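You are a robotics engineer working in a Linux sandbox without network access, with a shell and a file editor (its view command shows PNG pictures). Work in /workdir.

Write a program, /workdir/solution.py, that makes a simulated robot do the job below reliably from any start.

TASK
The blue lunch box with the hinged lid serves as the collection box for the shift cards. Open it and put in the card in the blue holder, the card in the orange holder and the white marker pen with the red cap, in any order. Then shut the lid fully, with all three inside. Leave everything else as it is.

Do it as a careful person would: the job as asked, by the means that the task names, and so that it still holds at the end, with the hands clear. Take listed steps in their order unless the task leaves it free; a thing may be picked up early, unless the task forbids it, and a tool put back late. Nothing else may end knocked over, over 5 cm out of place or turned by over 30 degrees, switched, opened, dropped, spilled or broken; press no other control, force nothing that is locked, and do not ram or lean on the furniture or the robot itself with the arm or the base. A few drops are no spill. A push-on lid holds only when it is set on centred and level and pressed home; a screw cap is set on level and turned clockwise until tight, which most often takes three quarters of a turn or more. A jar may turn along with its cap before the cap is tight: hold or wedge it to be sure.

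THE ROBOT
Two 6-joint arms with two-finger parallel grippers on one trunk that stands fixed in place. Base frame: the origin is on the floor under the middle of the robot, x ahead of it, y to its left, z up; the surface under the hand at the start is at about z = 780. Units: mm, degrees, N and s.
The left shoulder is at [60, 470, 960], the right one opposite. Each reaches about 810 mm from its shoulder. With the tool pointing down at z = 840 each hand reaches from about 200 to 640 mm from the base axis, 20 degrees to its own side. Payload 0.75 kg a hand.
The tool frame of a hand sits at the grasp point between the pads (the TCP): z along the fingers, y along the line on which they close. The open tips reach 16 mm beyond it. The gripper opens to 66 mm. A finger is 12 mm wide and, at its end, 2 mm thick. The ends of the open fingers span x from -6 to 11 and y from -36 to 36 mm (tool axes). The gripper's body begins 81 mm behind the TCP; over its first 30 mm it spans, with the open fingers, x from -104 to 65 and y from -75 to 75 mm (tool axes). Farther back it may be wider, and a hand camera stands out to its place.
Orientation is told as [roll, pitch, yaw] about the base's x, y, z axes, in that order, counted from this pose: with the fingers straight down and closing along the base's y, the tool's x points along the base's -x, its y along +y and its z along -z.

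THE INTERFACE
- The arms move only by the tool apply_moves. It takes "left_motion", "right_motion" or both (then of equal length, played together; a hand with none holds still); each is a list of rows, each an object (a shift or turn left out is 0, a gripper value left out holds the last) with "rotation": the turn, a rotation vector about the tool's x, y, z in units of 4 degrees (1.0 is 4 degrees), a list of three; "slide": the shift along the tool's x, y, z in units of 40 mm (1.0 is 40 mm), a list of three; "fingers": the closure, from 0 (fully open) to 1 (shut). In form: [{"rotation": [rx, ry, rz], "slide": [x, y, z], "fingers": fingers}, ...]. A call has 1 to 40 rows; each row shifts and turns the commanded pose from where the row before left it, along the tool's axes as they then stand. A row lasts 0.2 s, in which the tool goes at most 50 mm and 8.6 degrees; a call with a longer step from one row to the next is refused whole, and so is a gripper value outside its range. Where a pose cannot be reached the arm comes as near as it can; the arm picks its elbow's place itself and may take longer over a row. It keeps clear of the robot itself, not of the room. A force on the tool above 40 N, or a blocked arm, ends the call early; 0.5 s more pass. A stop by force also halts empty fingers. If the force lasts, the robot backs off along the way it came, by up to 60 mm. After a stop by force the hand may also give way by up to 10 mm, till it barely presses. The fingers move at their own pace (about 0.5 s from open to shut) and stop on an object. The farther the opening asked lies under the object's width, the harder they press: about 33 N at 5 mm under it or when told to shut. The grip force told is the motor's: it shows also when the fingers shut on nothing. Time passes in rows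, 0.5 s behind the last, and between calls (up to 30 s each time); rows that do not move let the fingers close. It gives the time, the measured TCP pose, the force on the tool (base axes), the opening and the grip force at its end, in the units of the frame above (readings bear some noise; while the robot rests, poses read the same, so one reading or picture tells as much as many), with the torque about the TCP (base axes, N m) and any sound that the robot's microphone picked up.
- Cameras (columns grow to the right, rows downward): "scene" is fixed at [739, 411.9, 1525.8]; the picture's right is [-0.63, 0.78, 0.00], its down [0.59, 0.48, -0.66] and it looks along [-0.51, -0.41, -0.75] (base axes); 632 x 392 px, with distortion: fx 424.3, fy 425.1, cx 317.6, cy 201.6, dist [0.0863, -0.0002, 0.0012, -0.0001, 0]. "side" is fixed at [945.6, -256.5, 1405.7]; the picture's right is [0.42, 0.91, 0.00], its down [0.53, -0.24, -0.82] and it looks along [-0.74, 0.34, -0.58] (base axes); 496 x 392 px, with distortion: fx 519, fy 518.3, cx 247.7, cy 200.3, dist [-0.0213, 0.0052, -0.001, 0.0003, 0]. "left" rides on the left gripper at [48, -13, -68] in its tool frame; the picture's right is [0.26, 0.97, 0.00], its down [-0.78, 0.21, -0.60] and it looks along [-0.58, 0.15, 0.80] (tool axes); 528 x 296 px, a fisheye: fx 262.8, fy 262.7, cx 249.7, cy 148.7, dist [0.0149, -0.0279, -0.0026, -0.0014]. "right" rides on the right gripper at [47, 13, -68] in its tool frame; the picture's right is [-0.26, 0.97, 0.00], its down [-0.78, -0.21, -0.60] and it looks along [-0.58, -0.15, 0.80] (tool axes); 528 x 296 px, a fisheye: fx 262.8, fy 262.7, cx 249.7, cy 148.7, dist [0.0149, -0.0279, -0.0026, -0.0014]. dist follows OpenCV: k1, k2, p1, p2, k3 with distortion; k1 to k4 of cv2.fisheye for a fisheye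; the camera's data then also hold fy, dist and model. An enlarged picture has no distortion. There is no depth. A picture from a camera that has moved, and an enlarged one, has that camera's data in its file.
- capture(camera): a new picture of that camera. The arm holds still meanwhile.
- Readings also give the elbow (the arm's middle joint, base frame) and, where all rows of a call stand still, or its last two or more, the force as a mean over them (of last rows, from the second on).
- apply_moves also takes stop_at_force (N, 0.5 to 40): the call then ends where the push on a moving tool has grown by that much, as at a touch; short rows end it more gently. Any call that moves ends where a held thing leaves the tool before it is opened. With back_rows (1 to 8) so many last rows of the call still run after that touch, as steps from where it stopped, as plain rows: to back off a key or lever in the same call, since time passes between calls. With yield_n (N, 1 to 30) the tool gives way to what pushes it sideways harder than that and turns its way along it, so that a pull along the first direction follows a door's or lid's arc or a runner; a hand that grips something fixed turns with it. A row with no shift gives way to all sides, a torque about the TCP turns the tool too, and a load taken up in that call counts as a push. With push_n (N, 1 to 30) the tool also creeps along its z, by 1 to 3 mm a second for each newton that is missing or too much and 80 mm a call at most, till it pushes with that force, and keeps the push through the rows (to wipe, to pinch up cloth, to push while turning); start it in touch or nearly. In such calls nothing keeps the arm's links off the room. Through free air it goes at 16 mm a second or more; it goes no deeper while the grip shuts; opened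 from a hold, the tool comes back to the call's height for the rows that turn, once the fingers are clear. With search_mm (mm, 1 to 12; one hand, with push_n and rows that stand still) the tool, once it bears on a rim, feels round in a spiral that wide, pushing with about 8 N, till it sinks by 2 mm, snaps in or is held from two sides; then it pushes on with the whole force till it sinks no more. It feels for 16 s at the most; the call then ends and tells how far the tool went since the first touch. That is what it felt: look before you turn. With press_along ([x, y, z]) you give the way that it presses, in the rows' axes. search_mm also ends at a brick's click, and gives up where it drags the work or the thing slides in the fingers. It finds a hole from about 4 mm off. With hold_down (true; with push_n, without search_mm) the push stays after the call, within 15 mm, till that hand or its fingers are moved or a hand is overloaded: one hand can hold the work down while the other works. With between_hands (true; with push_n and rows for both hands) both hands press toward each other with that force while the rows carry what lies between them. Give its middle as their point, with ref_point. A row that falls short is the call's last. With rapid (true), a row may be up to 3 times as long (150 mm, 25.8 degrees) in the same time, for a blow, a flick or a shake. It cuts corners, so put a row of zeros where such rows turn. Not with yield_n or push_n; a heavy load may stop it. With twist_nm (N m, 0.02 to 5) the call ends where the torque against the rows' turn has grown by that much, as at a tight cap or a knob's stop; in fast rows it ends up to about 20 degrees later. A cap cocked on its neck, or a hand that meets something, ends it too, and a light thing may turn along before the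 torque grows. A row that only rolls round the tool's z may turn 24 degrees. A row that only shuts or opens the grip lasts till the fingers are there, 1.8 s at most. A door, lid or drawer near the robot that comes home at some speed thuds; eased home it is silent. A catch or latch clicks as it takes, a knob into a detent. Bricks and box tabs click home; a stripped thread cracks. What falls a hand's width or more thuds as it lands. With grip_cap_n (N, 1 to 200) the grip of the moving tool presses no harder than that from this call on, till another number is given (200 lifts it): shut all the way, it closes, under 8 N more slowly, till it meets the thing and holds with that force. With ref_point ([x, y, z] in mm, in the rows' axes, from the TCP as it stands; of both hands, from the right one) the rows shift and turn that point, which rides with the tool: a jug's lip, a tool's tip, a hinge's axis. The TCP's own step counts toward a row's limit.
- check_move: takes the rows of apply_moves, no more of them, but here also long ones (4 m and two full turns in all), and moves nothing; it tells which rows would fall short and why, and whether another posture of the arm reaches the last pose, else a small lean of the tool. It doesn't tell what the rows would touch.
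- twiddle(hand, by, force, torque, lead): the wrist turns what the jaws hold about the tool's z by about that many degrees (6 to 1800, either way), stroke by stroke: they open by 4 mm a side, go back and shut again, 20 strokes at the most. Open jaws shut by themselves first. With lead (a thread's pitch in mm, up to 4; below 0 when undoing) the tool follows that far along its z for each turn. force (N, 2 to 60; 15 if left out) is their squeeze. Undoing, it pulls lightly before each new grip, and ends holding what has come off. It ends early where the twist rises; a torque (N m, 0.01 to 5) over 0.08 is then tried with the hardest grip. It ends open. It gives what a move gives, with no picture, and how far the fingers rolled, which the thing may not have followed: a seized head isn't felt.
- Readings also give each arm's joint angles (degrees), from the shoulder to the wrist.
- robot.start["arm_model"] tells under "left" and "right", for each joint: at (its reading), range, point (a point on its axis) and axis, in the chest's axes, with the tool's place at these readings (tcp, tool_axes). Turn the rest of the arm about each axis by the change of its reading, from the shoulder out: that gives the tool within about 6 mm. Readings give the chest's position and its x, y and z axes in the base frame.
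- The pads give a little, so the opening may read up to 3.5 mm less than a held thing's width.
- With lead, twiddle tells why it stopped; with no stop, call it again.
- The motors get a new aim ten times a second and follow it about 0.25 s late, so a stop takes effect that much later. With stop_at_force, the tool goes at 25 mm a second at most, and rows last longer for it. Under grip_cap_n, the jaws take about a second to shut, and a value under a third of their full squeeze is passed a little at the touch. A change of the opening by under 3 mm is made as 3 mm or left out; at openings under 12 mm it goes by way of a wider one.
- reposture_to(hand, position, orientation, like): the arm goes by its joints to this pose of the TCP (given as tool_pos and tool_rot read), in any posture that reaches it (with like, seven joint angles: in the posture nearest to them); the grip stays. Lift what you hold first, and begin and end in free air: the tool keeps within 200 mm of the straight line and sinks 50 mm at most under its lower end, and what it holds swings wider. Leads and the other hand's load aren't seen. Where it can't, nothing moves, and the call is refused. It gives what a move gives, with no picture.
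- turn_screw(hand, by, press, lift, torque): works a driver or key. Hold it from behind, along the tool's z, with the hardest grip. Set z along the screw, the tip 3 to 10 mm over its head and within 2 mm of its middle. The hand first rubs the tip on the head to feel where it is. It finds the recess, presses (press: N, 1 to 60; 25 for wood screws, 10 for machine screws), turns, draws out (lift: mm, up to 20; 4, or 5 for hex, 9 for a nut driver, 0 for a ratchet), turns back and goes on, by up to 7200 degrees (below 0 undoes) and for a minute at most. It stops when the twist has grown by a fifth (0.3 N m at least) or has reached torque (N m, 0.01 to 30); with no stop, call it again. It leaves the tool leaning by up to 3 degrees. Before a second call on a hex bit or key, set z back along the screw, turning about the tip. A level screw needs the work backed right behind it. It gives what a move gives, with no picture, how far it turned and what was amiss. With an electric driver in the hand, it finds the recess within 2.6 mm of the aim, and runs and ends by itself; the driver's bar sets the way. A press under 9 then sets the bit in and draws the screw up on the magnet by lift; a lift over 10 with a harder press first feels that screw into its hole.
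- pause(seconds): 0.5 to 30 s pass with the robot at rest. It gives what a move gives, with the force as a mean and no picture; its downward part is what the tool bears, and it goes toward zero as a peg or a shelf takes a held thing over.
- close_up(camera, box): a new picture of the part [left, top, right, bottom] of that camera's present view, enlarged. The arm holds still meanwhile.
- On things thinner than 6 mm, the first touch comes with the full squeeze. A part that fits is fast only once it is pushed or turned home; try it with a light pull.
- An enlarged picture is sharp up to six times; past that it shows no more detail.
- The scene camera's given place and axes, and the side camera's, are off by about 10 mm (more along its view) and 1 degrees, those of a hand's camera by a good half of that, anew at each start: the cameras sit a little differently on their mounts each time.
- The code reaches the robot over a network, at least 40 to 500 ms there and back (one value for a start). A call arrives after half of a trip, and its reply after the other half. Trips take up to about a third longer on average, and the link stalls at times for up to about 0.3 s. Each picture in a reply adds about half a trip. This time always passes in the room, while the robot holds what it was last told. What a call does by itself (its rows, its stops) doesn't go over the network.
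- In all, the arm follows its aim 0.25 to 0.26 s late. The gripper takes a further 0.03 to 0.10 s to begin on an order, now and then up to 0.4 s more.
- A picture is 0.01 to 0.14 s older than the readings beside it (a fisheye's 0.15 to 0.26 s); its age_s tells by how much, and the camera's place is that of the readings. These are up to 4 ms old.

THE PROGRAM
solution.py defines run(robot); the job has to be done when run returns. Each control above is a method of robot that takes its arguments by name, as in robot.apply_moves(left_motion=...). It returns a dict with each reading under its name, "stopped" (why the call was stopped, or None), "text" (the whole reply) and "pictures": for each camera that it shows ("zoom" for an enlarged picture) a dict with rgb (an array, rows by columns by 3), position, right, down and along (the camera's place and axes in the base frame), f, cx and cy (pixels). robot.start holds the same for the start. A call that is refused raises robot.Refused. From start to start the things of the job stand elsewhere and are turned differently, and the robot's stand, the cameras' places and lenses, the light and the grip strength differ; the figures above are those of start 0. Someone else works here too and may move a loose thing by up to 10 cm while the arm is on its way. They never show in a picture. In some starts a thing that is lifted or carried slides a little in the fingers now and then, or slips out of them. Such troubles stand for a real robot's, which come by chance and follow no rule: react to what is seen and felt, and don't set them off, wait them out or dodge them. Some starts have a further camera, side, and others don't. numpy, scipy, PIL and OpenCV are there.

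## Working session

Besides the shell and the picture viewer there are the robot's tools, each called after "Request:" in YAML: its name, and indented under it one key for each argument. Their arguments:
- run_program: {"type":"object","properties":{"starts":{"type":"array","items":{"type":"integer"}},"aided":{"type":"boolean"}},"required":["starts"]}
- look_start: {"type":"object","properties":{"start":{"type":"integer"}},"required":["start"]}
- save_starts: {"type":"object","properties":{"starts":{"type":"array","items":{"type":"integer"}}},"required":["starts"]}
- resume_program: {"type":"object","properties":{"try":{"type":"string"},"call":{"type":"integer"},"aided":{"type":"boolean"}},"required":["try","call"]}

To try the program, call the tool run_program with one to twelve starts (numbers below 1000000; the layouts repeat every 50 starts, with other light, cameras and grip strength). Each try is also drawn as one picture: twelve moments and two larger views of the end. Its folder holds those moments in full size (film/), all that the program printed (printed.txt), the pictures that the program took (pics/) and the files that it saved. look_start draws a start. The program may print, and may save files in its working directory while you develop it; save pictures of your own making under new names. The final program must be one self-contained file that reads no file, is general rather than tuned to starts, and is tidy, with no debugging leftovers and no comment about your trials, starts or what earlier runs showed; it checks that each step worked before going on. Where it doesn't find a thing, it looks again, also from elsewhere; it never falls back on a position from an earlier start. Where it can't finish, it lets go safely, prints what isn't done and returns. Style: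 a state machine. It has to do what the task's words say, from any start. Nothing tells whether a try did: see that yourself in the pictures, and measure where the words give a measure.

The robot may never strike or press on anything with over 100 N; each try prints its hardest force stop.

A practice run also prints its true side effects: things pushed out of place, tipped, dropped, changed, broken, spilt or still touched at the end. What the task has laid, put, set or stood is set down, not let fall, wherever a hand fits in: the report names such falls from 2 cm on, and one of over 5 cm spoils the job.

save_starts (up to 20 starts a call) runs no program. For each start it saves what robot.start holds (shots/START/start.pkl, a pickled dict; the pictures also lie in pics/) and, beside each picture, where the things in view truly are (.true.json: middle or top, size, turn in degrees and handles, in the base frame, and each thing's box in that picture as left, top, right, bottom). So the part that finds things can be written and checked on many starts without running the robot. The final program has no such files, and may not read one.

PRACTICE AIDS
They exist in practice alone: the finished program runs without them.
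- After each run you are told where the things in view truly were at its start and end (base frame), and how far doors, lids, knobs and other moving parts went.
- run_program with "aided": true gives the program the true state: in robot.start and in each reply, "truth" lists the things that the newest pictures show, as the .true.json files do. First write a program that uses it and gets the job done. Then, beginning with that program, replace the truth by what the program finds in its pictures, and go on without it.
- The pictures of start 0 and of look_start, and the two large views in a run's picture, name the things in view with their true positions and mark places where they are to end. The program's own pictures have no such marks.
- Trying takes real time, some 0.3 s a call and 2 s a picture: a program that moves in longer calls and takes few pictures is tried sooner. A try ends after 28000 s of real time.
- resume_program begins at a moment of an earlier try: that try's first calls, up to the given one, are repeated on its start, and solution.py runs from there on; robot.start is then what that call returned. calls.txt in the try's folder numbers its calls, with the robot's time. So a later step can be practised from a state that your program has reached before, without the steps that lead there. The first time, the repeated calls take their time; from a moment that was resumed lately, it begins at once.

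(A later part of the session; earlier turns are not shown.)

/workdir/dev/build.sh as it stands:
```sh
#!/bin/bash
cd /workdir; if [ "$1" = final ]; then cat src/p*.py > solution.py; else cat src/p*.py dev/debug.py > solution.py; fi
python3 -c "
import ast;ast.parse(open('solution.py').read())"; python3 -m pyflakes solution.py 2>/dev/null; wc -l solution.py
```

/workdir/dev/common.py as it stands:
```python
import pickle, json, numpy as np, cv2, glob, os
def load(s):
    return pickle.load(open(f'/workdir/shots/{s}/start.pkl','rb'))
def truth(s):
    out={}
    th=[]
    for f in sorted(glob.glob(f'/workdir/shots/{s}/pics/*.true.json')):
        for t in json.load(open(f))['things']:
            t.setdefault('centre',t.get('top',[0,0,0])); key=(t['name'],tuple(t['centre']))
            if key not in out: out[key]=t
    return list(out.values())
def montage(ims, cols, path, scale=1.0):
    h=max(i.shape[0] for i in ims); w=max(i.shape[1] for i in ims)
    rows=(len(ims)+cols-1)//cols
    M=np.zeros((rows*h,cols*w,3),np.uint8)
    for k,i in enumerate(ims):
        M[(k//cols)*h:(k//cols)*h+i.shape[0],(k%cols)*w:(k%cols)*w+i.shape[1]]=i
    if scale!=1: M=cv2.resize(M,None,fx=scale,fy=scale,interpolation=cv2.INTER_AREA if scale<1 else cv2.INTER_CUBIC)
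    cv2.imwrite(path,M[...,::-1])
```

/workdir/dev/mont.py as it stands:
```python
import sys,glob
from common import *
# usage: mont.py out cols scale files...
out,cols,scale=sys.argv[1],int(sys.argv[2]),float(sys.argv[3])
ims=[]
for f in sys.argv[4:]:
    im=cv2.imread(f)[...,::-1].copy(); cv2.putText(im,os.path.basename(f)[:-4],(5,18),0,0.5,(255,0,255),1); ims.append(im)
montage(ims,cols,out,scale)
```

View /workdir/runs/037_start189/film.png

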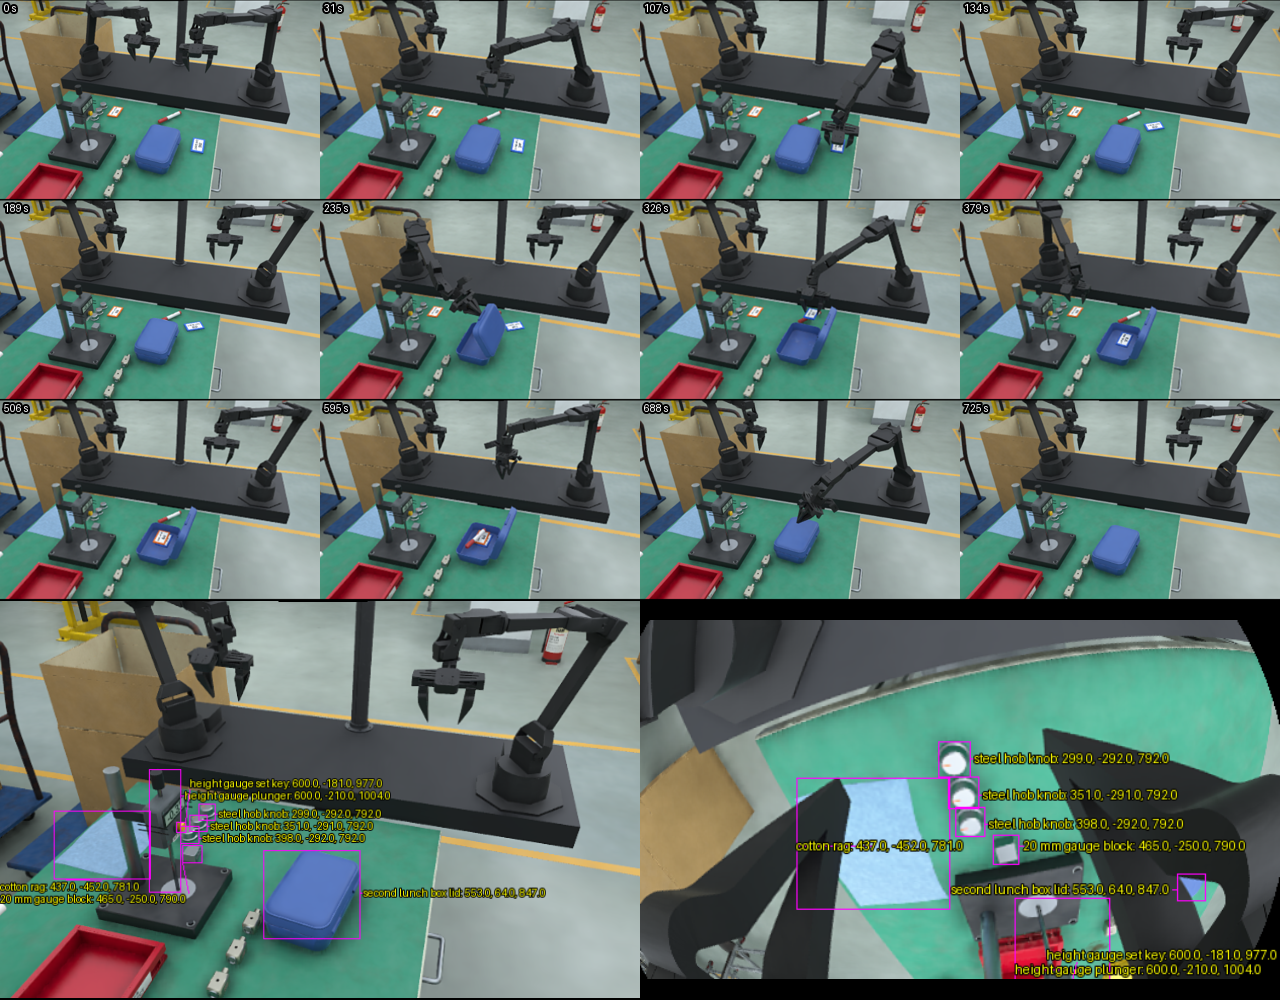

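```bash
cd /workdir && for s in 184 186; do ls runs/037_start$s/pics | grep scene.png | tail -4 | tr '\n' ' '; echo; done; python3 dev/mont.py tmp/chk.png 2 1 $(for s in 184 186; do ls runs/037_start$s/pics/*scene.png | tail -3 | head -1;  ls runs/037_start$s/pics/*scene.png | tail -1; done); dev/build.sh final; sed -n 1,310p solution.py
```

```text
230_scene.png 239_scene.png 247_scene.png 258_scene.png 
212_scene.png 223_scene.png 231_scene.png 241_scene.png 
1975 solution.py
"""Put both shift cards and the marker pen into the lunch box, then shut it.

The fixed cameras give the layout, a planner picks arm and hand poses that are in reach
and clear of the room, and the hand cameras give the last millimetres before each contact.
Units are mm and degrees; poses are (position, rotation matrix) in the base frame.
"""
import copy
import itertools
from collections import Counter, namedtuple

import cv2
import numpy as np
from scipy.spatial import cKDTree
from scipy.spatial.transform import Rotation

TABLE = 780.0
X, Y, Z = np.eye(3)
HANDS = ('left', 'right')
SIDE = {'left': 1, 'right': -1}
DOWN = np.diag([-1.0, 1.0, -1.0])


# ---------------------------------------------------------------- geometry

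def turn(axis, degrees):
    """Rotation matrices about a coordinate axis (0, 1 or 2), for one angle or many."""
    angle = np.radians(np.asarray(degrees, float))
    i, j = (axis + 1) % 3, (axis + 2) % 3
    matrix = np.zeros(angle.shape + (3, 3))
    matrix[..., axis, axis] = 1
    matrix[..., i, i] = matrix[..., j, j] = np.cos(angle)
    matrix[..., j, i] = np.sin(angle)
    matrix[..., i, j] = -np.sin(angle)
    return matrix


def from_rotvec(degrees):
    return Rotation.from_rotvec(degrees, degrees=True).as_matrix()


def to_rotvec(matrix):
    return Rotation.from_matrix(matrix).as_rotvec(degrees=True)


def wrap(degrees, period=360.0):
    return (degrees + period / 2) % period - period / 2


def norm(vectors):
    return np.linalg.norm(vectors, axis=-1)


def unit(vectors):
    return vectors / norm(vectors)[..., None]


def steps_to(start, end, count):
    """count evenly spaced values after start, the last of them being end."""
    return np.linspace(start, end, max(int(np.ceil(count)), 1) + 1)[1:]


def on_table(place, points):
    """Points of a thing that stands on the table at place = (x, y, yaw), in the base frame."""
    return np.asarray(points, float) @ turn(2, place[2]).T + [place[0], place[1], TABLE]


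def in_place(place, points):
    """The reverse of on_table."""
    return (np.asarray(points, float) - [place[0], place[1], TABLE]) @ turn(2, place[2])


def cuboid(xs, ys, zs):
    return np.array(list(itertools.product(xs, ys, zs)), float)


def rounded_ring(half_x, half_y, radius, z):
    angles = np.radians([quarter * 90 + step for quarter in range(4) for step in range(0, 91, 15)])
    corners = np.repeat([[1, 1], [-1, 1], [-1, -1], [1, -1]], 7, axis=0) * [half_x - radius, half_y - radius]
    xy = corners + radius * np.column_stack([np.cos(angles), np.sin(angles)])
    return np.column_stack([xy, np.full(len(xy), z)])


def rod(axis, ends, radius, centre):
    """A cylinder along a coordinate axis; centre holds the two other coordinates."""
    angles = np.radians(np.arange(0, 360, 22.5))
    disc = np.asarray(centre) + radius * np.column_stack([np.cos(angles), np.sin(angles)])
    return np.vstack([np.insert(disc, axis, end, axis=1) for end in ends])


# ---------------------------------------------------------------- arm kinematics

UPPER_ARM, FOREARM, HAND = np.hypot(300.0, 60.0), 300.0, 199.8
ELBOW_BEND = np.degrees(np.arctan2(60.0, 300.0))
JOINT_LOW = np.array([-170, -100, 20, -170, -100, -170.0])
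JOINT_HIGH = np.array([170, 68, 170, 170, 122, 170.0])


def shoulder(hand):
    return np.array([60.0, 470.0 * SIDE[hand], 960.0])


def forward(hand, joints):
    """TCP position, tool axes, elbow and wrist for one set of six joint angles or many."""
    q, side = np.moveaxis(np.asarray(joints, float), -1, 0), SIDE[hand]
    waist = turn(2, -side * q[0])
    elbow = shoulder(hand) + UPPER_ARM * (waist @ turn(1, q[1] + ELBOW_BEND))[..., 2]
    forearm = waist @ turn(1, q[1] + q[2])
    wrist = elbow + FOREARM * forearm[..., 2]
    axes = forearm @ turn(2, -side * q[3]) @ turn(1, q[4]) @ turn(2, -side * q[5])
    return wrist + HAND * axes[..., 2], axes, elbow, wrist


def inverse(hand, position, axes):
    """Joint angles, elbow up, for one pose or many; an arm that falls short comes out straight."""
    side = SIDE[hand]
    wrist = position - HAND * axes[..., 2] - shoulder(hand)
    x, y, z = np.moveaxis(wrist, -1, 0)
    cosine = (norm(wrist) ** 2 - UPPER_ARM ** 2 - FOREARM ** 2) / (2 * UPPER_ARM * FOREARM)
    bend = np.arccos(np.clip(cosine, -1, 1))
    lean = np.arctan2(np.hypot(x, y), z) - np.arctan2(FOREARM * np.sin(bend), UPPER_ARM + FOREARM * np.cos(bend))
    heading, lean, bend = np.degrees([np.arctan2(y, x), lean, bend])
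    rest = np.swapaxes(turn(2, heading) @ turn(1, lean + bend), -1, -2) @ axes
    roll = np.degrees(np.arctan2(rest[..., 1, 2], rest[..., 0, 2]))
    pitch = np.degrees(np.arccos(np.clip(rest[..., 2, 2], -1, 1)))
    spin = np.degrees(np.arctan2(rest[..., 2, 1], -rest[..., 2, 0]))
    return np.stack([-side * heading, lean - ELBOW_BEND, bend + ELBOW_BEND, -side * roll, pitch, -side * spin], -1)


# ---------------------------------------------------------------- pictures

TABLE_COLOUR = np.array([78.0, 155.0, 122.0])


def ramp(values, low, high):
    return np.clip((values - low) / (high - low), 0, 1)


def sample(image, pixels):
    """Image values at an array of pixel positions; zero outside the picture."""
    grid = np.nan_to_num(pixels, nan=-9).clip(-9, 9999).astype(np.float32).reshape(-1, pixels.shape[-2], 2)
    values = cv2.remap(image, grid, None, cv2.INTER_LINEAR, borderMode=cv2.BORDER_CONSTANT)
    return values.reshape(pixels.shape[:-1] + image.shape[2:])


def unclipped(image):
    """The image with the red of overexposed orange, and the blue of overexposed blue, estimated anew."""
    r, g, b = np.moveaxis(image, -1, 0)
    red = r + ramp(r, 244, 252) * np.maximum(g + (g - b) - r, 0)
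    blue = b + ramp(b, 244, 252) * ramp(g, 252, 244) * np.maximum(g + 1.8 * (g - r) - b, 0)
    return np.dstack([red, g, blue])


def colour_maps(rgb):
    """How much each pixel looks like each colour, with the bench mat as the white balance."""
    image = cv2.GaussianBlur(unclipped(rgb.astype(np.float32)), (0, 0), 0.6) + 1
    r, g, b = np.moveaxis(image, -1, 0)
    mat = (g - r > 0.25 * g) & (g - b > 0.06 * g) & (g > 60)
    if mat.mean() > 0.02:
        seen = np.median(image[mat], axis=0)
        brightness = np.percentile(g[mat], 70) / seen[1]
        image *= TABLE_COLOUR / seen / brightness
    top, bottom = image.max(-1), image.min(-1)
    hue = (g - b) / np.maximum(r - b, 1)
    maps = {
        'table': ramp((g - r) / (g + 10), 0.16, 0.3) * ramp((g - b) / (g + 10), 0.02, 0.1),
        'blue': ramp((b - g) / (b + 15), 0.12, 0.2) * ramp(b - r, 15, 35),
        'orange': ramp((r - b) / r, 0.1, 0.25) * ramp(hue, 0.15, 0.3) * ramp(hue, 1.1, 0.85) * ramp(r, 110, 150),
        'red': ramp((r - np.maximum(g, b)) / r, 0.08, 0.2) * ramp(r, 50, 80) * ramp(hue, 0.35, 0.2),
        'white': ramp(bottom, 95, 150) * ramp((top - bottom) / top, 0.32, 0.2),
        'dark': ramp(top, 125, 95) * ramp(top - bottom, 38, 24),
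        'darkness': -top / 100,
        'blueness': (b - g) / 80,
        'paleness': (r + b - 2 * g) / 110,
        'redness': (r - g) / 110,
        'whiteness': bottom / 130,
    }
    maps.update({f'not {name}': 1 - maps[name] for name in ('blue', 'red', 'table')})
    usual = np.median((g - r)[maps['blue'] >= maps['blue'].max()])
    maps['vivid blue'] = maps['blue'] * ramp(g - r - usual, 7, 14)
    maps['pen'] = np.maximum(maps['red'], ramp(bottom, 70, 110) * (1 - maps['table']) * (1 - maps['blue']))
    return {name: values.astype(np.float32) for name, values in maps.items()}


class View:
    """A picture with its camera's lens and place.

    `doubt` is how far that place may be off: in tilt about `pivot`, and in height.
    """

    def __init__(self, picture):
        self.rgb = picture['rgb']
        self.maps = colour_maps(self.rgb)
        self.position = np.array(picture['position'], float)
        axes = np.column_stack([picture['right'], picture['down'], picture['along']])
        self.axes = Rotation.from_matrix(axes).as_matrix()
        self.focal = np.array([picture['f'], picture.get('fy', picture['f'])])
        self.centre = np.array([picture['cx'], picture['cy']])
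        self.fisheye = picture.get('model') == 'fisheye'
        self.distortion = np.pad(np.array(picture.get('dist', []), float), (0, 5))[:5]
        self.seen = np.ones(self.rgb.shape[:2], np.float32)
        self.pivot, self.doubt = self.position, (0.7, 12.0)

    def move(self, rotation, pivot, shift):
        self.position = pivot + rotation @ (self.position - pivot) + shift
        self.pivot = pivot + rotation @ (self.pivot - pivot) + shift
        self.axes = rotation @ self.axes

    def shows(self, colour, points):
        return sample(self.maps[colour] * self.seen, self.project(points))

    def project(self, points):
        x, y, z = np.moveaxis((points - self.position) @ self.axes, -1, 0)
        k = self.distortion
        if self.fisheye:
            radius = np.hypot(x, y) + 1e-9
            angle = np.arctan2(radius, z)
            scale = angle * np.polyval([k[3], k[2], k[1], k[0], 1], angle ** 2) / radius
            flat, valid = np.stack([x * scale, y * scale], -1), angle < 1.15
        else:
            x, y = x / z, y / z
            square = x * x + y * y
            scale = np.polyval([k[4], k[1], k[0], 1], square)
            flat = np.stack([x * scale + 2 * k[2] * x * y + k[3] * (square + 2 * x * x),
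                             y * scale + 2 * k[3] * x * y + k[2] * (square + 2 * y * y)], -1)
            valid = (z > 0) & (square < 1.5)
        return np.where(valid[..., None], flat * self.focal + self.centre, np.nan)

    def flatten(self, points, towards):
        """Distortion-free image coordinates for a camera that faces a given point."""
        along = unit(towards - self.position)
        right = unit(np.cross(self.axes[:, 1], along))
        local = (points - self.position) @ np.column_stack([right, np.cross(along, right), along])
        return (1000 * local[:, :2] / np.maximum(local[:, 2:], 1)).astype(np.float32)

    def cast(self, points, level):
        """Where the rays through these points meet a level plane."""
        rays = points - self.position
        return self.position + rays * (level - self.position[2]) / np.minimum(rays[:, 2:], -20)

    def hide(self, parts, margin=2):
        """Marks the image of these convex parts as telling nothing about what lies behind them."""
        for part in parts:
            hull = cv2.convexHull(self.flatten(part, part.mean(0)), returnPoints=False).ravel()
            rim = np.linspace(part[hull], part[np.roll(hull, -1)], 8, axis=1).reshape(-1, 3)
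            pixels = self.project(rim)
            pixels = pixels[np.isfinite(pixels[:, 0])].round().astype(np.int32)
            if len(pixels) > 2:
                cv2.fillPoly(self.seen, [pixels], 0)
                cv2.polylines(self.seen, [pixels], True, 0, 2 * margin)

    def outline(self, parts, spacing):
        """Points on the outline of a union of convex parts, and the outline's direction there."""
        towards = np.vstack(parts).mean(0)
        flats = [self.flatten(part, towards) for part in parts]
        hulls = [cv2.convexHull(flat, returnPoints=False).ravel() for flat in flats]
        points, directions = [], []
        for index, (part, hull) in enumerate(zip(parts, hulls)):
            starts, steps = part[hull], part[np.roll(hull, -1)] - part[hull]
            lengths = norm(unit(starts + steps - self.position) - unit(starts - self.position)) + 1e-9
            ends = np.cumsum(lengths)
            marks = np.arange(0, ends[-1], spacing / norm(towards - self.position))
            edge = np.searchsorted(ends, marks, side='right')
            rim = starts[edge] + steps[edge] * (1 - (ends[edge] - marks) / lengths[edge])[:, None]
            flat_rim, free = self.flatten(rim, towards), np.ones(len(rim), bool)
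            for other in range(len(parts)):
                if other != index:
                    corners = flats[other][hulls[other]]
                    sides, offsets = np.roll(corners, -1, 0) - corners, flat_rim[:, None] - corners
                    free &= (sides[:, 0] * offsets[..., 1] - sides[:, 1] * offsets[..., 0] < 0).any(1)
            points.append(rim[free])
            directions.append(unit(steps[edge])[free])
        return np.vstack(points), np.vstack(directions)

    def edges(self, points, directions, reach, contrast, inside, outside):
        """The nearest edge across the outline at each point: place, outward normal and strength."""
        pixels = self.project(points)
        tangents = unit(self.project(points + 0.2 * directions) - pixels)
        normals = np.column_stack([tangents[:, 1], -tangents[:, 0]])
        offsets = np.arange(-reach - 4, reach + 4.1, 0.5)
        lines = pixels[:, None] + offsets[:, None] * normals[:, None]
        profile, seen = sample(contrast, lines), sample(self.seen, lines)
        drop = profile[:, 6:-10] - profile[:, 10:-6]
        inner, outer = sample(inside, lines) * seen, sample(outside, lines) * seen
        fitting = np.maximum(inner[:, :-16], inner[:, 4:-12]) * np.maximum(outer[:, 16:], outer[:, 12:-4])
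        score = drop * fitting * np.exp(-0.7 * (offsets[8:-8] / reach) ** 2)
        rows, best = np.arange(len(points)), score[:, 1:-1].argmax(1) + 1
        before, peak, after = drop[rows, best - 1], drop[rows, best], drop[rows, best + 1]
        shift = np.clip(0.25 * (after - before) / np.maximum(2 * peak - before - after, 1e-4), -0.7, 0.7)
        found = pixels + (offsets[8:-8][best] + shift)[:, None] * normals
        return np.nan_to_num(found), np.nan_to_num(normals), ramp(peak * fitting[rows, best], 0.06, 0.2)


def least_squares(residuals, start, weights, spread, scale):
    """Robust Gauss-Newton steps on pixel residuals; spread is each unknown's prior deviation from zero."""
    x = np.array(start, float)
    for _ in range(4):
        error = np.nan_to_num(residuals(x), nan=1e3)
        slopes = np.nan_to_num(np.column_stack([(residuals(x + step) - error) / 0.01 for step in 0.01 * np.eye(len(x))]))
        trust = 0.3 * weights / (1 + (error / scale) ** 2) ** 2 / max(scale, 1)
        normal = slopes.T @ (slopes * trust[:, None]) + np.diag(1 / np.square(spread))
        x -= np.linalg.solve(normal, slopes.T @ (trust * error) + x / np.square(spread))
    return x, np.nan_to_num(residuals(x), nan=1e3), np.sqrt(np.diag(np.linalg.inv(normal)))


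# ---------------------------------------------------------------- shapes and finding them

class Shape:
    """What a thing looks like, in its own frame (origin on the table under its middle).

    patches: (colour, convex part), painted in order, for the coarse search.
```

View /workdir/tmp/chk.png

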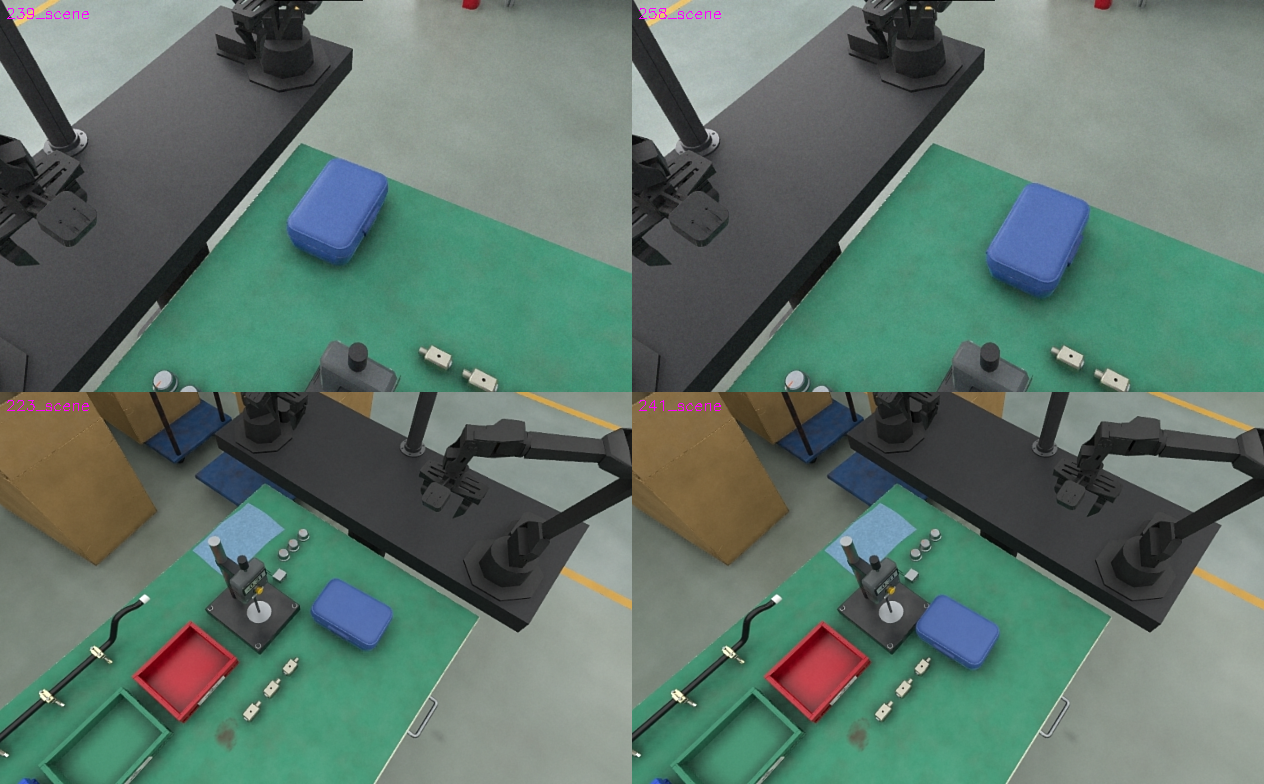

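```bash
cd /workdir && grep -n -i -E "truth|debug|open\(|pickle|\.json|start [0-9]|trial|TODO|log\(|import " solution.py; echo ---; grep -n "#" solution.py | grep -v -- "-----"; echo ---; grep -n "print(" solution.py; echo ---; python3 -m pyflakes solution.py; md5sum solution.py; cp solution.py tmp/final_candidate.py
```

```text
7:import copy
8:import itertools
9:from collections import Counter, namedtuple
11:import cv2
12:import numpy as np
13:from scipy.spatial import cKDTree
14:from scipy.spatial.transform import Rotation
493:    shade = np.log(cv2.GaussianBlur(view.rgb[..., 2].astype(np.float32), (0, 0), 0.6) + 10)
---
336:# The box's own x axis points to the side with the lip.
735:# The press is how far into the bench level fingertips are told to go as they shut.
736:# A grip is (tilt about the closing axis, shift along the thing, roll about its length).
737:# A rake takes the thing off the rim: (start inside the rim, depth below it, length).
743:# How to take a thing from its place to a spot, which is either in the box or on the bench.
745:# A run of tool poses, planned for the thing `name` at `place`; the second one is the last in free air.
927:# Where a finger can bear on the lid, in tool axes: a point at the tip, the way back from it, and the normal.
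---
592:def footprint(name, place):
727:        return np.vstack([self.covered] + [footprint(name, place) for name, place in places.items()])
822:    obstacles = cKDTree(np.vstack([scene.obstacles([name]), footprint('box', loading.box)]))
1108:        crowded = sum(within(box, HALF['box'] + 35, footprint(*loose)).any() for loose in scene.loose.items())
1403:                print(f'Giving up: too many tries at {name}.')
1409:                print(f'Setback in {name}: {setback}')
1576:            views = [self.look_from(self.lookout_over(footprint('box', scene.box)[::7]))]
1738:            print(f'What looks like the {name} is out of reach.')
1967:            print(f'The hands could not be parked: {setback}')
1971:        print('Not done: ' + '; '.join(undone) + '.' if undone else 'Done: both cards and the pen are in the shut box.')
---
7b636a14b5e65f68f197f95185dccb5f  solution.py
python3.13: No module named pyflakes
```

```bash
cd /workdir && sed -n 310,730p solution.py
```

```text
    patches: (colour, convex part), painted in order, for the coarse search.
    contours: (convex parts, contrast map, inner colour, outer colour), for the edge fit.
    """

    def __init__(self, patches, contours, level, period):
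        self.patches, self.contours, self.level, self.period = patches, contours, level, period

    def parts(self, place):
        return [on_table(place, part) for _, part in self.patches]


def card_shape(colour, contrast, face_up=True):
    holder, label = cuboid((-43, 43), (-27, 27), (0.4, 5.6)), cuboid((-36, 36), (-20, 20), (6,))
    patches, contours = [(colour, holder)], [([holder], contrast, colour, 'table')]
    if face_up:
        patches.append(('white', label))
        contours.append(([label], 'whiteness', 'white', colour))
    return Shape(patches, contours, 5, 180)


def pen_shape():
    barrel, cap = rod(0, (-67.5, 21), 8.2, (0, 8.6)), rod(0, (21, 66.5), 9, (0, 9))
    contours = [([barrel, cap], 'paleness', 'pen', 'table'), ([cap], 'redness', 'red', 'not red')]
    return Shape([('white', barrel), ('red', cap)], contours, 9, 360)


# The box's own x axis points to the side with the lip.
HINGE = np.array([-71.0, 0.0, 44.0])
LID_OPEN = 105.0
LIP, LIP_RADIUS = np.array([71.5, 0.0, 51.0]), 3.5
BOX_FLOOR, BOX_RIM, BOX_TOP = 4.0, 43.0, 67.0


def with_lid(points, angle):
    """Points on the shut lid, after it has swung up by this angle."""
    return (np.asarray(points, float) - HINGE) @ turn(1, -angle).T + HINGE


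def box_shape(lid_angle):
    body = np.vstack([rounded_ring(63, 99, 23, 0), rounded_ring(69, 105, 25, BOX_RIM)])
    lid = np.vstack([rounded_ring(69, 105, 25, 44), rounded_ring(66.5, 102.5, 24, 63.5), rounded_ring(60, 96, 22, BOX_TOP)])
    lip = rod(1, (-33, 33), LIP_RADIUS, LIP[::2])
    parts = [body, with_lid(lid, lid_angle), with_lid(lip, lid_angle)]
    return Shape([('blue', part) for part in parts], [(parts, 'blueness', 'blue', 'not blue')], 35, 360 if lid_angle else 180)


ITEMS = {'blue card': card_shape('blue', 'blueness'), 'orange card': card_shape('orange', 'redness'), 'pen': pen_shape()}
BACKS = {'blue card': card_shape('blue', 'blueness', False), 'orange card': card_shape('orange', 'redness', False)}
BACKS_IN_BOX = {**BACKS, 'blue card': card_shape('vivid blue', 'blueness', False)}
SHUT_BOX, OPEN_BOX = box_shape(0), box_shape(LID_OPEN)
SIZE = {'blue card': (86, 54, 6), 'orange card': (86, 54, 6), 'pen': (135, 18, 18), 'box': (142, 210, BOX_TOP)}
HALF = {name: np.array(size[:2]) / 2 for name, size in SIZE.items()}


def plane_grid(centre, radius, cell, level):
    steps = np.arange(-(radius // cell), radius // cell + 1) * cell
    x, y = np.meshgrid(centre[0] + steps, centre[1] + steps)
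    return np.dstack([x, y, np.full(x.shape, TABLE + level)])


def search(view, shape, centre, radius, yaws=None, surround='table', cell=3.0):
    """The score (0 to 1) and place of the best match of a shape within a radius of a point."""
    yaws = np.arange(0, shape.period, 7.5) if yaws is None else yaws
    outlines = [[view.cast(part, TABLE + shape.level)[:, :2] - centre[:2] for part in shape.parts([*centre[:2], yaw])]
                for yaw in yaws]
    half = int(min(max(np.abs(np.vstack(outline)).max() for outline in outlines), 330) / cell) + 7
    grid = plane_grid(centre, radius + half * cell, cell, shape.level)
    pixels = view.project(grid)
    known = sample(view.seen * (1 - view.maps['dark']), pixels)
    colours = list(dict.fromkeys(colour for colour, _ in shape.patches))
    evidence = [sample(view.maps[colour], pixels) * known + 0.3 * (1 - known) for colour in colours]
    if len(colours) > 1:
        evidence[0] = cv2.dilate(evidence[0], np.ones((2, 2)))
    around = sample(view.maps[surround], pixels) * known + 0.6 * (1 - known)
    within = norm(grid[half:-half, half:-half, :2] - centre[:2]) <= radius
    best = (0.0, np.array([*centre[:2], yaws[0]]))
    for yaw, outline in zip(yaws, outlines):
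        template = np.zeros((2 * half + 1, 2 * half + 1), np.uint8)
        for (colour, _), corners in zip(shape.patches, outline):
            hull = cv2.convexHull(np.round(16 * (corners / cell + half)).astype(np.int32))
            cv2.fillConvexPoly(template, hull, colours.index(colour) + 1, shift=4)
        distance = cv2.distanceTransform((template == 0).astype(np.uint8), cv2.DIST_L2, 3) * cell
        masks = [template == index + 1 for index in range(len(colours))] + [(distance > 2) & (distance < 13)]
        score = within.astype(np.float32)
        for image, mask in zip(evidence + [around], masks):
            score *= cv2.matchTemplate(image, np.float32(mask / max(mask.sum(), 1)), cv2.TM_CCORR)
        row, column = np.unravel_index(score.argmax(), score.shape)
        if score[row, column] > best[0]:
            best = (float(score[row, column]), np.array([*grid[row + half, column + half, :2], yaw]))
    return best


class Fit:
    """A shape fitted to its edges in a view, together with the view's own error in height and tilt.

    The camera truly stands `lift` higher than told and is turned by `tilt` about its pivot.
    `support` is the share of the visible outline that lies on an edge in the picture.
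    """

    def __init__(self, view, shape, place, slack=14.0, doubt=(40, 40, 20)):
        self.view, self.guess = copy.copy(view), np.array(place, float)
        spread = np.array([*doubt, view.doubt[0], view.doubt[0], view.doubt[1]])
        per_mm = view.focal[0] / norm(on_table(place, [0, 0, shape.level]) - view.position)
        reach = max(slack * per_mm, 5)
        x = np.zeros(6)
        for reach in np.maximum(reach * np.array([1, 1, 0.6, 0.35, 0.2, 0.1]), 2.5).round():
            points, found, normals, weights = self.match(shape, x, reach, max(3.0, 1.5 / per_mm))
            x, error, self.deviation = least_squares(
                lambda x: ((view.project(self.as_seen(x, points)) - found) * normals).sum(1), x, weights, spread, reach / 3)
        self.place, self.tilt, self.lift = self.guess + x[:3], from_rotvec([x[3], x[4], 0]), x[5]
        self.x = x
        visible = sample(view.seen, view.project(self.as_seen(x, points)))
        self.support = float(np.mean(weights * (np.abs(error) < 1 + 0.7 * per_mm)) / max(visible.mean(), 0.4))

    def as_seen(self, x, points):
        """Where the thing's own points appear to lie, to the uncorrected camera."""
        offsets = on_table(self.guess + x[:3], points) - x[5] * Z - self.view.pivot
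        return self.view.pivot + offsets @ from_rotvec([x[3], x[4], 0])

    def match(self, shape, x, reach, spacing):
        origin, *axes = self.as_seen(x, np.vstack([np.zeros(3), np.eye(3)]))
        matches = []
        for parts, *maps in shape.contours:
            points, directions = self.view.outline([self.as_seen(x, part) for part in parts], spacing)
            edges = self.view.edges(points, directions, reach, *(self.view.maps[name] for name in maps))
            matches.append(((points - origin) @ (np.array(axes) - origin).T, *edges))
        return [np.concatenate(column) for column in zip(*matches)]


def find(view, shape, centre, radius, yaws=None, cell=3.0):
    """The shape's Fit within a radius of a point, or None if the view doesn't show it there."""
    score, place = search(view, shape, centre, radius, yaws, cell=cell)
    if score < 0.22:
        return None
    fit = Fit(view, shape, place)
    fit.score = score
    return fit


def best_fit(fits):
    return max((fit for fit in fits if fit is not None), key=lambda fit: fit.score * fit.support, default=None)


def find_lunch_box(view, shape, centre, radius, yaws, support=0.0):
    """The same for the box, given a least support: its best coarse matches are refined and compared."""
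    matches = sorted((search(view, shape, centre, radius, [yaw], cell=6) for yaw in yaws), key=lambda match: -match[0])
    fits = []
    for score, place in matches[:5]:
        fit = find(view, shape, place, 24, place[2] + np.arange(-8, 9, 4), cell=4) if score > 0.8 * matches[0][0] else None
        if fit is not None and fit.support > support:
            fits.append(fit)
            if fit.support > 0.85:
                break
    return best_fit(fits)


def find_gauge(views):
    """The score and the place of the height gauge: a dark base with a white anvil, and a head over it."""
    marks = [('dark', rounded_ring(70, 80, 20, 30)[::2] - 20 * Y), ('dark', rounded_ring(48, 48, 48, 30)[::3]),
             ('white', rounded_ring(22, 22, 22, 31)[::3]), ('dark', cuboid((-32, 0, 32), (-5, 15), (180, 250)))]
    grid = plane_grid((680, -100), 320, 8, 0).reshape(-1, 1, 3)
    score = sum(sample((view.maps[colour] - 0.5) * view.seen, view.project(grid + points)).mean(1)
                for view in views for colour, points in marks)
    return score.max(), grid[score.argmax(), 0] * [1, 1, 0]


def rim_points(inset):
    """Points all round the box at the height of its rim, this far inside it, in the box's frame."""
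    ring = rounded_ring(69 - inset, 105 - inset, 25 - inset, BOX_RIM)
    counts = np.tile([2] * 6 + [40], 4)
    return np.vstack([steps_to(start, end, count) for start, end, count in zip(ring, np.roll(ring, -1, 0), counts)])


def rim_cover(fit):
    """The middle of the stretch of the fitted box's rim that something lies across, in the box's frame, or None."""
    points = fit.as_seen(fit.x, np.array([rim_points(inset) for inset in range(-2, 11, 2)]))
    covered = (fit.view.shows('not blue', points) - fit.view.shows('dark', points)).min(0) > 0.6
    return rim_points(0)[covered].mean(0) if covered.sum() > 1 else None


def front_evidence(fit):
    """Above zero if the lip is on the fitted box's +x side and the hinges on its -x side."""
    view = fit.view
    shade = np.log(cv2.GaussianBlur(view.rgb[..., 2].astype(np.float32), (0, 0), 0.6) + 10)
    usable = (1 - view.maps['dark']) * (1 - view.maps['white']) * (1 - view.maps['red']) * view.seen

    def step(side, depth, heights, lighter, darker):
        """How much lighter one stretch of a long wall is than its neighbour, on both halves of the wall."""
        steps = []
        for half in (1, -1):
            stretches = [cuboid([side * depth], half * np.linspace(*span, 6), heights) for span in (lighter, darker)]
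            pixels = view.project(fit.as_seen(fit.x, np.array(stretches)))
            if sample(usable, pixels).mean(1).min() > 0.7:
                steps.append(np.subtract(*sample(shade, pixels).mean(1)))
        return np.clip(np.mean(steps), -0.3, 0.3) if steps else 0.0

    def lip_like(side):
        lip = step(side, 73, (51, 52.5, 54), (10, 28), (42, 60))
        plate = step(side, 70.5, (30, 33, 36), (28, 35), (12, 22))
        hinge = step(side, 72.5, (41, 43, 45), (43, 60), (28, 34))
        return lip + plate - hinge

    return lip_like(1) - lip_like(-1)


# ---------------------------------------------------------------- the hand and its camera

OPEN_WIDTH = 66.0
TIP = np.array([4.2, 0.0, 16.0])


def finger_corners(side, width, back):
    """The four corners of a finger's section, `back` mm behind its tip, in tool axes."""
    outer = width / 2 + 0.3 + min(0.46 * back, 27.5)
    inner = width / 2 + 0.08 * back
    return cuboid((-0.9 - min(0.34 * back, 25), 9.3 + min(0.22 * back, 20)), (side * inner, side * outer), (16 - back,))


def finger_parts(width):
    return [np.vstack([finger_corners(side, width, back) for back in backs])
            for side in (1, -1) for backs in ((0, 30), (30, 58))]


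def finger_edges():
    """The straight edges of the open fingers that the hand camera sees: points and directions."""
    points, directions = [], []
    for side in (1, -1):
        near, far = np.array([9.3, side * 33.16, 16]), np.array([-0.95, side * 33.0, 16])
        ridge, pad = np.array([0.198, side * 0.451, -1]), np.array([-0.331, side * 0.083, -1])
        for start, end, count in ((near + 24 * ridge, near + ridge, 14),
                                  (0.8 * near + 0.2 * far, 0.2 * near + 0.8 * far, 6),
                                  (far + 1.5 * pad, far + 30 * pad, 14)):
            points.append(np.linspace(start, end, count))
            directions.append(np.tile(-side * unit(end - start), (count, 1)))
    return np.vstack(points), np.vstack(directions)


def calibrate_mount(view):
    """Corrects a hand camera's place (given in tool axes) by the open fingers that it shows.

    Returns the share of the fingers' edges that was found.
    """
    points, directions = finger_edges()
    pixels, dark = view.project(points), view.maps['dark']
    tangents = unit(view.project(points + 0.2 * directions) - pixels)
    across = 5 * np.column_stack([tangents[:, 1], -tangents[:, 0]])
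    shifts = cuboid(np.arange(-18, 19, 2), np.arange(-16, 17, 2), np.arange(-24, 25, 3))
    pixels = view.project(points[::2] - shifts[:, None])
    scores = (sample(dark, pixels - across[::2]) * (1 - sample(dark, pixels + across[::2]))).mean(1)
    x = np.concatenate([shifts[scores.argmax()], np.zeros(3)])

    def as_seen(x):
        return (points - view.position - x[:3]) @ from_rotvec(x[3:]) + view.position

    for reach in (12, 7, 4, 3):
        found, normals, weights = view.edges(as_seen(x), directions, reach, view.maps['darkness'], dark, 1 - dark)
        x, error, _ = least_squares(lambda x: ((view.project(as_seen(x)) - found) * normals).sum(1),
                                    x, weights, np.array([5, 5, 7, 0.5, 0.5, 0.5]), reach / 3)
    view.position, view.axes = view.position + x[:3], from_rotvec(x[3:]) @ view.axes
    return float(np.mean(weights * (np.abs(error) < 1.5)))


# ---------------------------------------------------------------- the room, and what a pose costs in it

HOPELESS = 50.0
CLUTTER = 25.0
PARK = {hand: np.array([170.0, 260.0 * SIDE[hand], 1060.0]) for hand in HANDS}
PALM = np.vstack([cuboid((-30, 36), np.linspace(-75, 75, 7), (-68, -96)),
                  cuboid((-108, -67), (-28, 0, 28), (-85, -130)),
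                  cuboid((65,), (-35, 0, 35), (-68, -92))])
NO_POINTS = np.zeros((0, 3))
BENCH, BENCH_RADIUS = np.array([480.0, 40.0]), 460


def finger_points(width):
    return np.vstack([finger_corners(side, width, back) for side in (1, -1) for back in (0, 14, 28, 42, 58)])


def within(place, half, points):
    return (np.abs(in_place(place, points)[..., :2]) < half).all(-1)


def footprint(name, place):
    return on_table(place, cuboid(*np.linspace(-HALF[name], HALF[name], 15).T, (0,)))


def penalty(value, good, bad):
    """0 where a value is good, 1 where it is bad, and rising steeply beyond."""
    return np.maximum((value - good) / (bad - good), 0) ** 3


class Block:
    """An obstacle: a cuboid with rounded upright edges or, if hollow, the wall around such a cuboid.

    `gaps` holds a good and a bad distance from it.
    """

    def __init__(self, place, xs, ys, zs, gaps, corner=0.0, lid_angle=0.0, hollow=False):
        self.centre = on_table(place, with_lid(np.mean([xs, ys, zs], axis=1), lid_angle)).astype(np.float32)
        self.axes = (turn(2, place[2]) @ turn(1, -lid_angle)).astype(np.float32)
        self.half = np.ptp([xs, ys, zs], axis=1) / 2
        self.gaps, self.corner, self.hollow = gaps, corner, hollow

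    def cost(self, points, radii=0.0):
        x, y, z = (np.abs((points - self.centre) @ axis) - float(half) for axis, half in zip(self.axes.T, self.half))
        side = self.outside(x + self.corner, y + self.corner) - self.corner
        gap = self.outside(-side if self.hollow else side, z)
        return penalty((gap - radii).min(-1), *self.gaps)

    def hides(self, eyes, points):
        """Whether the lines of sight cross this block, taken as a flat plate."""
        eyes, points = (eyes - self.centre) @ self.axes, (points - self.centre) @ self.axes
        share = eyes[..., 2] / (eyes[..., 2] - points[..., 2] + 1e-6)
        crossing = eyes + share[..., None] * (points - eyes)
        return (share > 0) & (share < 1) & (np.abs(crossing[..., :2]) < self.half[:2] + 15).all(-1)

    @staticmethod
    def outside(a, b):
        """The signed distance from the quadrant a <= 0, b <= 0."""
        return np.sqrt(np.maximum(a, 0) ** 2 + np.maximum(b, 0) ** 2) + np.minimum(np.maximum(a, b), 0)


def body_block(box, gaps=(14, 2)):
    return Block(box, (-70, 70), (-105, 105), (-50, BOX_RIM), gaps, corner=25)


def wall_block(box):
    return Block(box, (-62, 62), (-98, 98), (-50, BOX_RIM), (16, 1), corner=24, hollow=True)


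def lid_block(box, angle, gaps=(20, 4)):
    return Block(box, (-70, 73), (-105, 105), (44, BOX_TOP), gaps, corner=25, lid_angle=angle)


def posture_cost(joints):
    slack = np.minimum(joints - JOINT_LOW, JOINT_HIGH - joints)
    limits = penalty(slack, np.array([10, 5, 44, 12, 12, 12]), np.array([2, 0.5, 23, 3, 3, 3])).sum(-1)
    return np.where(slack.min(-1) < 0, HOPELESS, limits + penalty(joints[..., 4], 30, 12))


def pose_cost(hand, position, axes, blocks, points, margin=0.0):
    """How awkward or tight each of many poses is: 0 is easy, 1 is barely possible.

    `points` are those of the fingers and of what they hold, in tool axes; the margin may differ by pose.
    """
    size = np.broadcast_shapes(position.shape[:-1], axes.shape[:-2])
    position, axes = np.broadcast_to(position, size + (3,)).reshape(-1, 3), np.broadcast_to(axes, size + (3, 3)).reshape(-1, 3, 3)
    joints = inverse(hand, position, axes)
    cost = posture_cost(joints)
    local = np.vstack([PALM, points])
    radii = np.concatenate([np.zeros(len(local)), np.full(9, 36)]).astype(np.float32)
    margins = np.broadcast_to(np.float32(margin), size).reshape(-1, 1)
    reachable = np.flatnonzero(cost < 8)
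    for rows in np.array_split(reachable, len(reachable) // 2000 + 1):
        _, _, elbow, wrist = forward(hand, joints[rows])
        links = [np.linspace(position[rows] - 125 * axes[rows, :, 2], wrist, 3, axis=1), np.linspace(wrist, elbow, 7, axis=1)[:, 1:]]
        body = np.concatenate([position[rows, None] + local @ np.swapaxes(axes[rows], 1, 2), *links], 1).astype(np.float32)
        cost[rows] += penalty(body[:, :len(PALM), 2].min(1) - TABLE, CLUTTER + 12, CLUTTER - 4)
        cost[rows] += sum(block.cost(body, radii + margins[rows]) for block in blocks)
    cost[cost >= 8] = HOPELESS
    return cost.reshape(size)


class Scene:
    """What is known of the bench. Places are (x, y, yaw)."""

    def __init__(self):
        self.box = None
        self.lid_open = False
        self.gauge = None
        self.loose = {}
        self.stowed = {}
        self.failed_grips = {name: [] for name in ITEMS}
        self.covered, self.depths = NO_POINTS, None

    def loading(self, box):
        """The same scene with the box standing open at a given place."""
        scene = copy.copy(self)
        scene.box, scene.lid_open = box, True
        return scene

    def fixtures(self, hand):
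        """The robot's own plate, the parked other hand and the height gauge."""
        blocks = [Block((0, 0, 0), (-300, 188), (-620, 620), (-100, 55), (20, 3)),
                  Block(PARK[hand] * [1, -1, 0], (-90, 110), (-200, 200) + SIDE[hand] * np.array([-115, -115]), (255, 620), (40, 5))]
        if self.gauge is not None:
            blocks += [Block(self.gauge, (-90, 90), (-135, 75), (-50, 31), (18, 0)),
                       Block(self.gauge, (-42, 42), (-110, 36), (150, 315), (50, 15)),
                       Block(self.gauge, (-15, 15), (-110, 10), (0, 150), (45, 12))]
        return blocks

    def blocks(self, hand):
        return self.fixtures(hand) + [body_block(self.box), lid_block(self.box, LID_OPEN * self.lid_open)]

    def box_shape(self):
        return OPEN_BOX if self.lid_open else SHUT_BOX

    def map_bench(self, views):
        """Notes the points where no view shows bare bench, other than at the box and the loose things."""
        grid = plane_grid(BENCH, BENCH_RADIUS, 5, 0)
        masks = [cv2.medianBlur(np.uint8(view.shows('table', grid) < 0.4), 3) for view in views]
        covered = np.all([cv2.dilate(mask, np.ones((3, 3))) for mask in masks], axis=0)
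        covered &= ~within(self.box, HALF['box'] + 30, grid)
        for name, place in self.loose.items():
            covered &= ~within(place, HALF[name] + 18, grid)
        self.covered = grid[covered]
        outer, inner = (5 * cv2.distanceTransform(np.uint8(mask), cv2.DIST_L2, 3) for mask in (~covered, covered))
        self.depths = outer - inner

    def fall_cost(self, points):
        """How bad it is to lose a thing over these points: the nearer to clutter or the bench's edge, the worse."""
        cells = (points[..., :2] - BENCH + BENCH_RADIUS) / 5
        return penalty(sample(self.depths, cells.reshape(-1, cells.shape[-2], 2)).reshape(cells.shape[:-1]), 70, -10)

    def obstacles(self, but=()):
        """Points of all that lies on the bench, but for some named things."""
        places = {name: place for name, place in {**self.loose, 'box': self.box}.items() if name not in but}
        return np.vstack([self.covered] + [footprint(name, place) for name, place in places.items()])


# ---------------------------------------------------------------- planning
```

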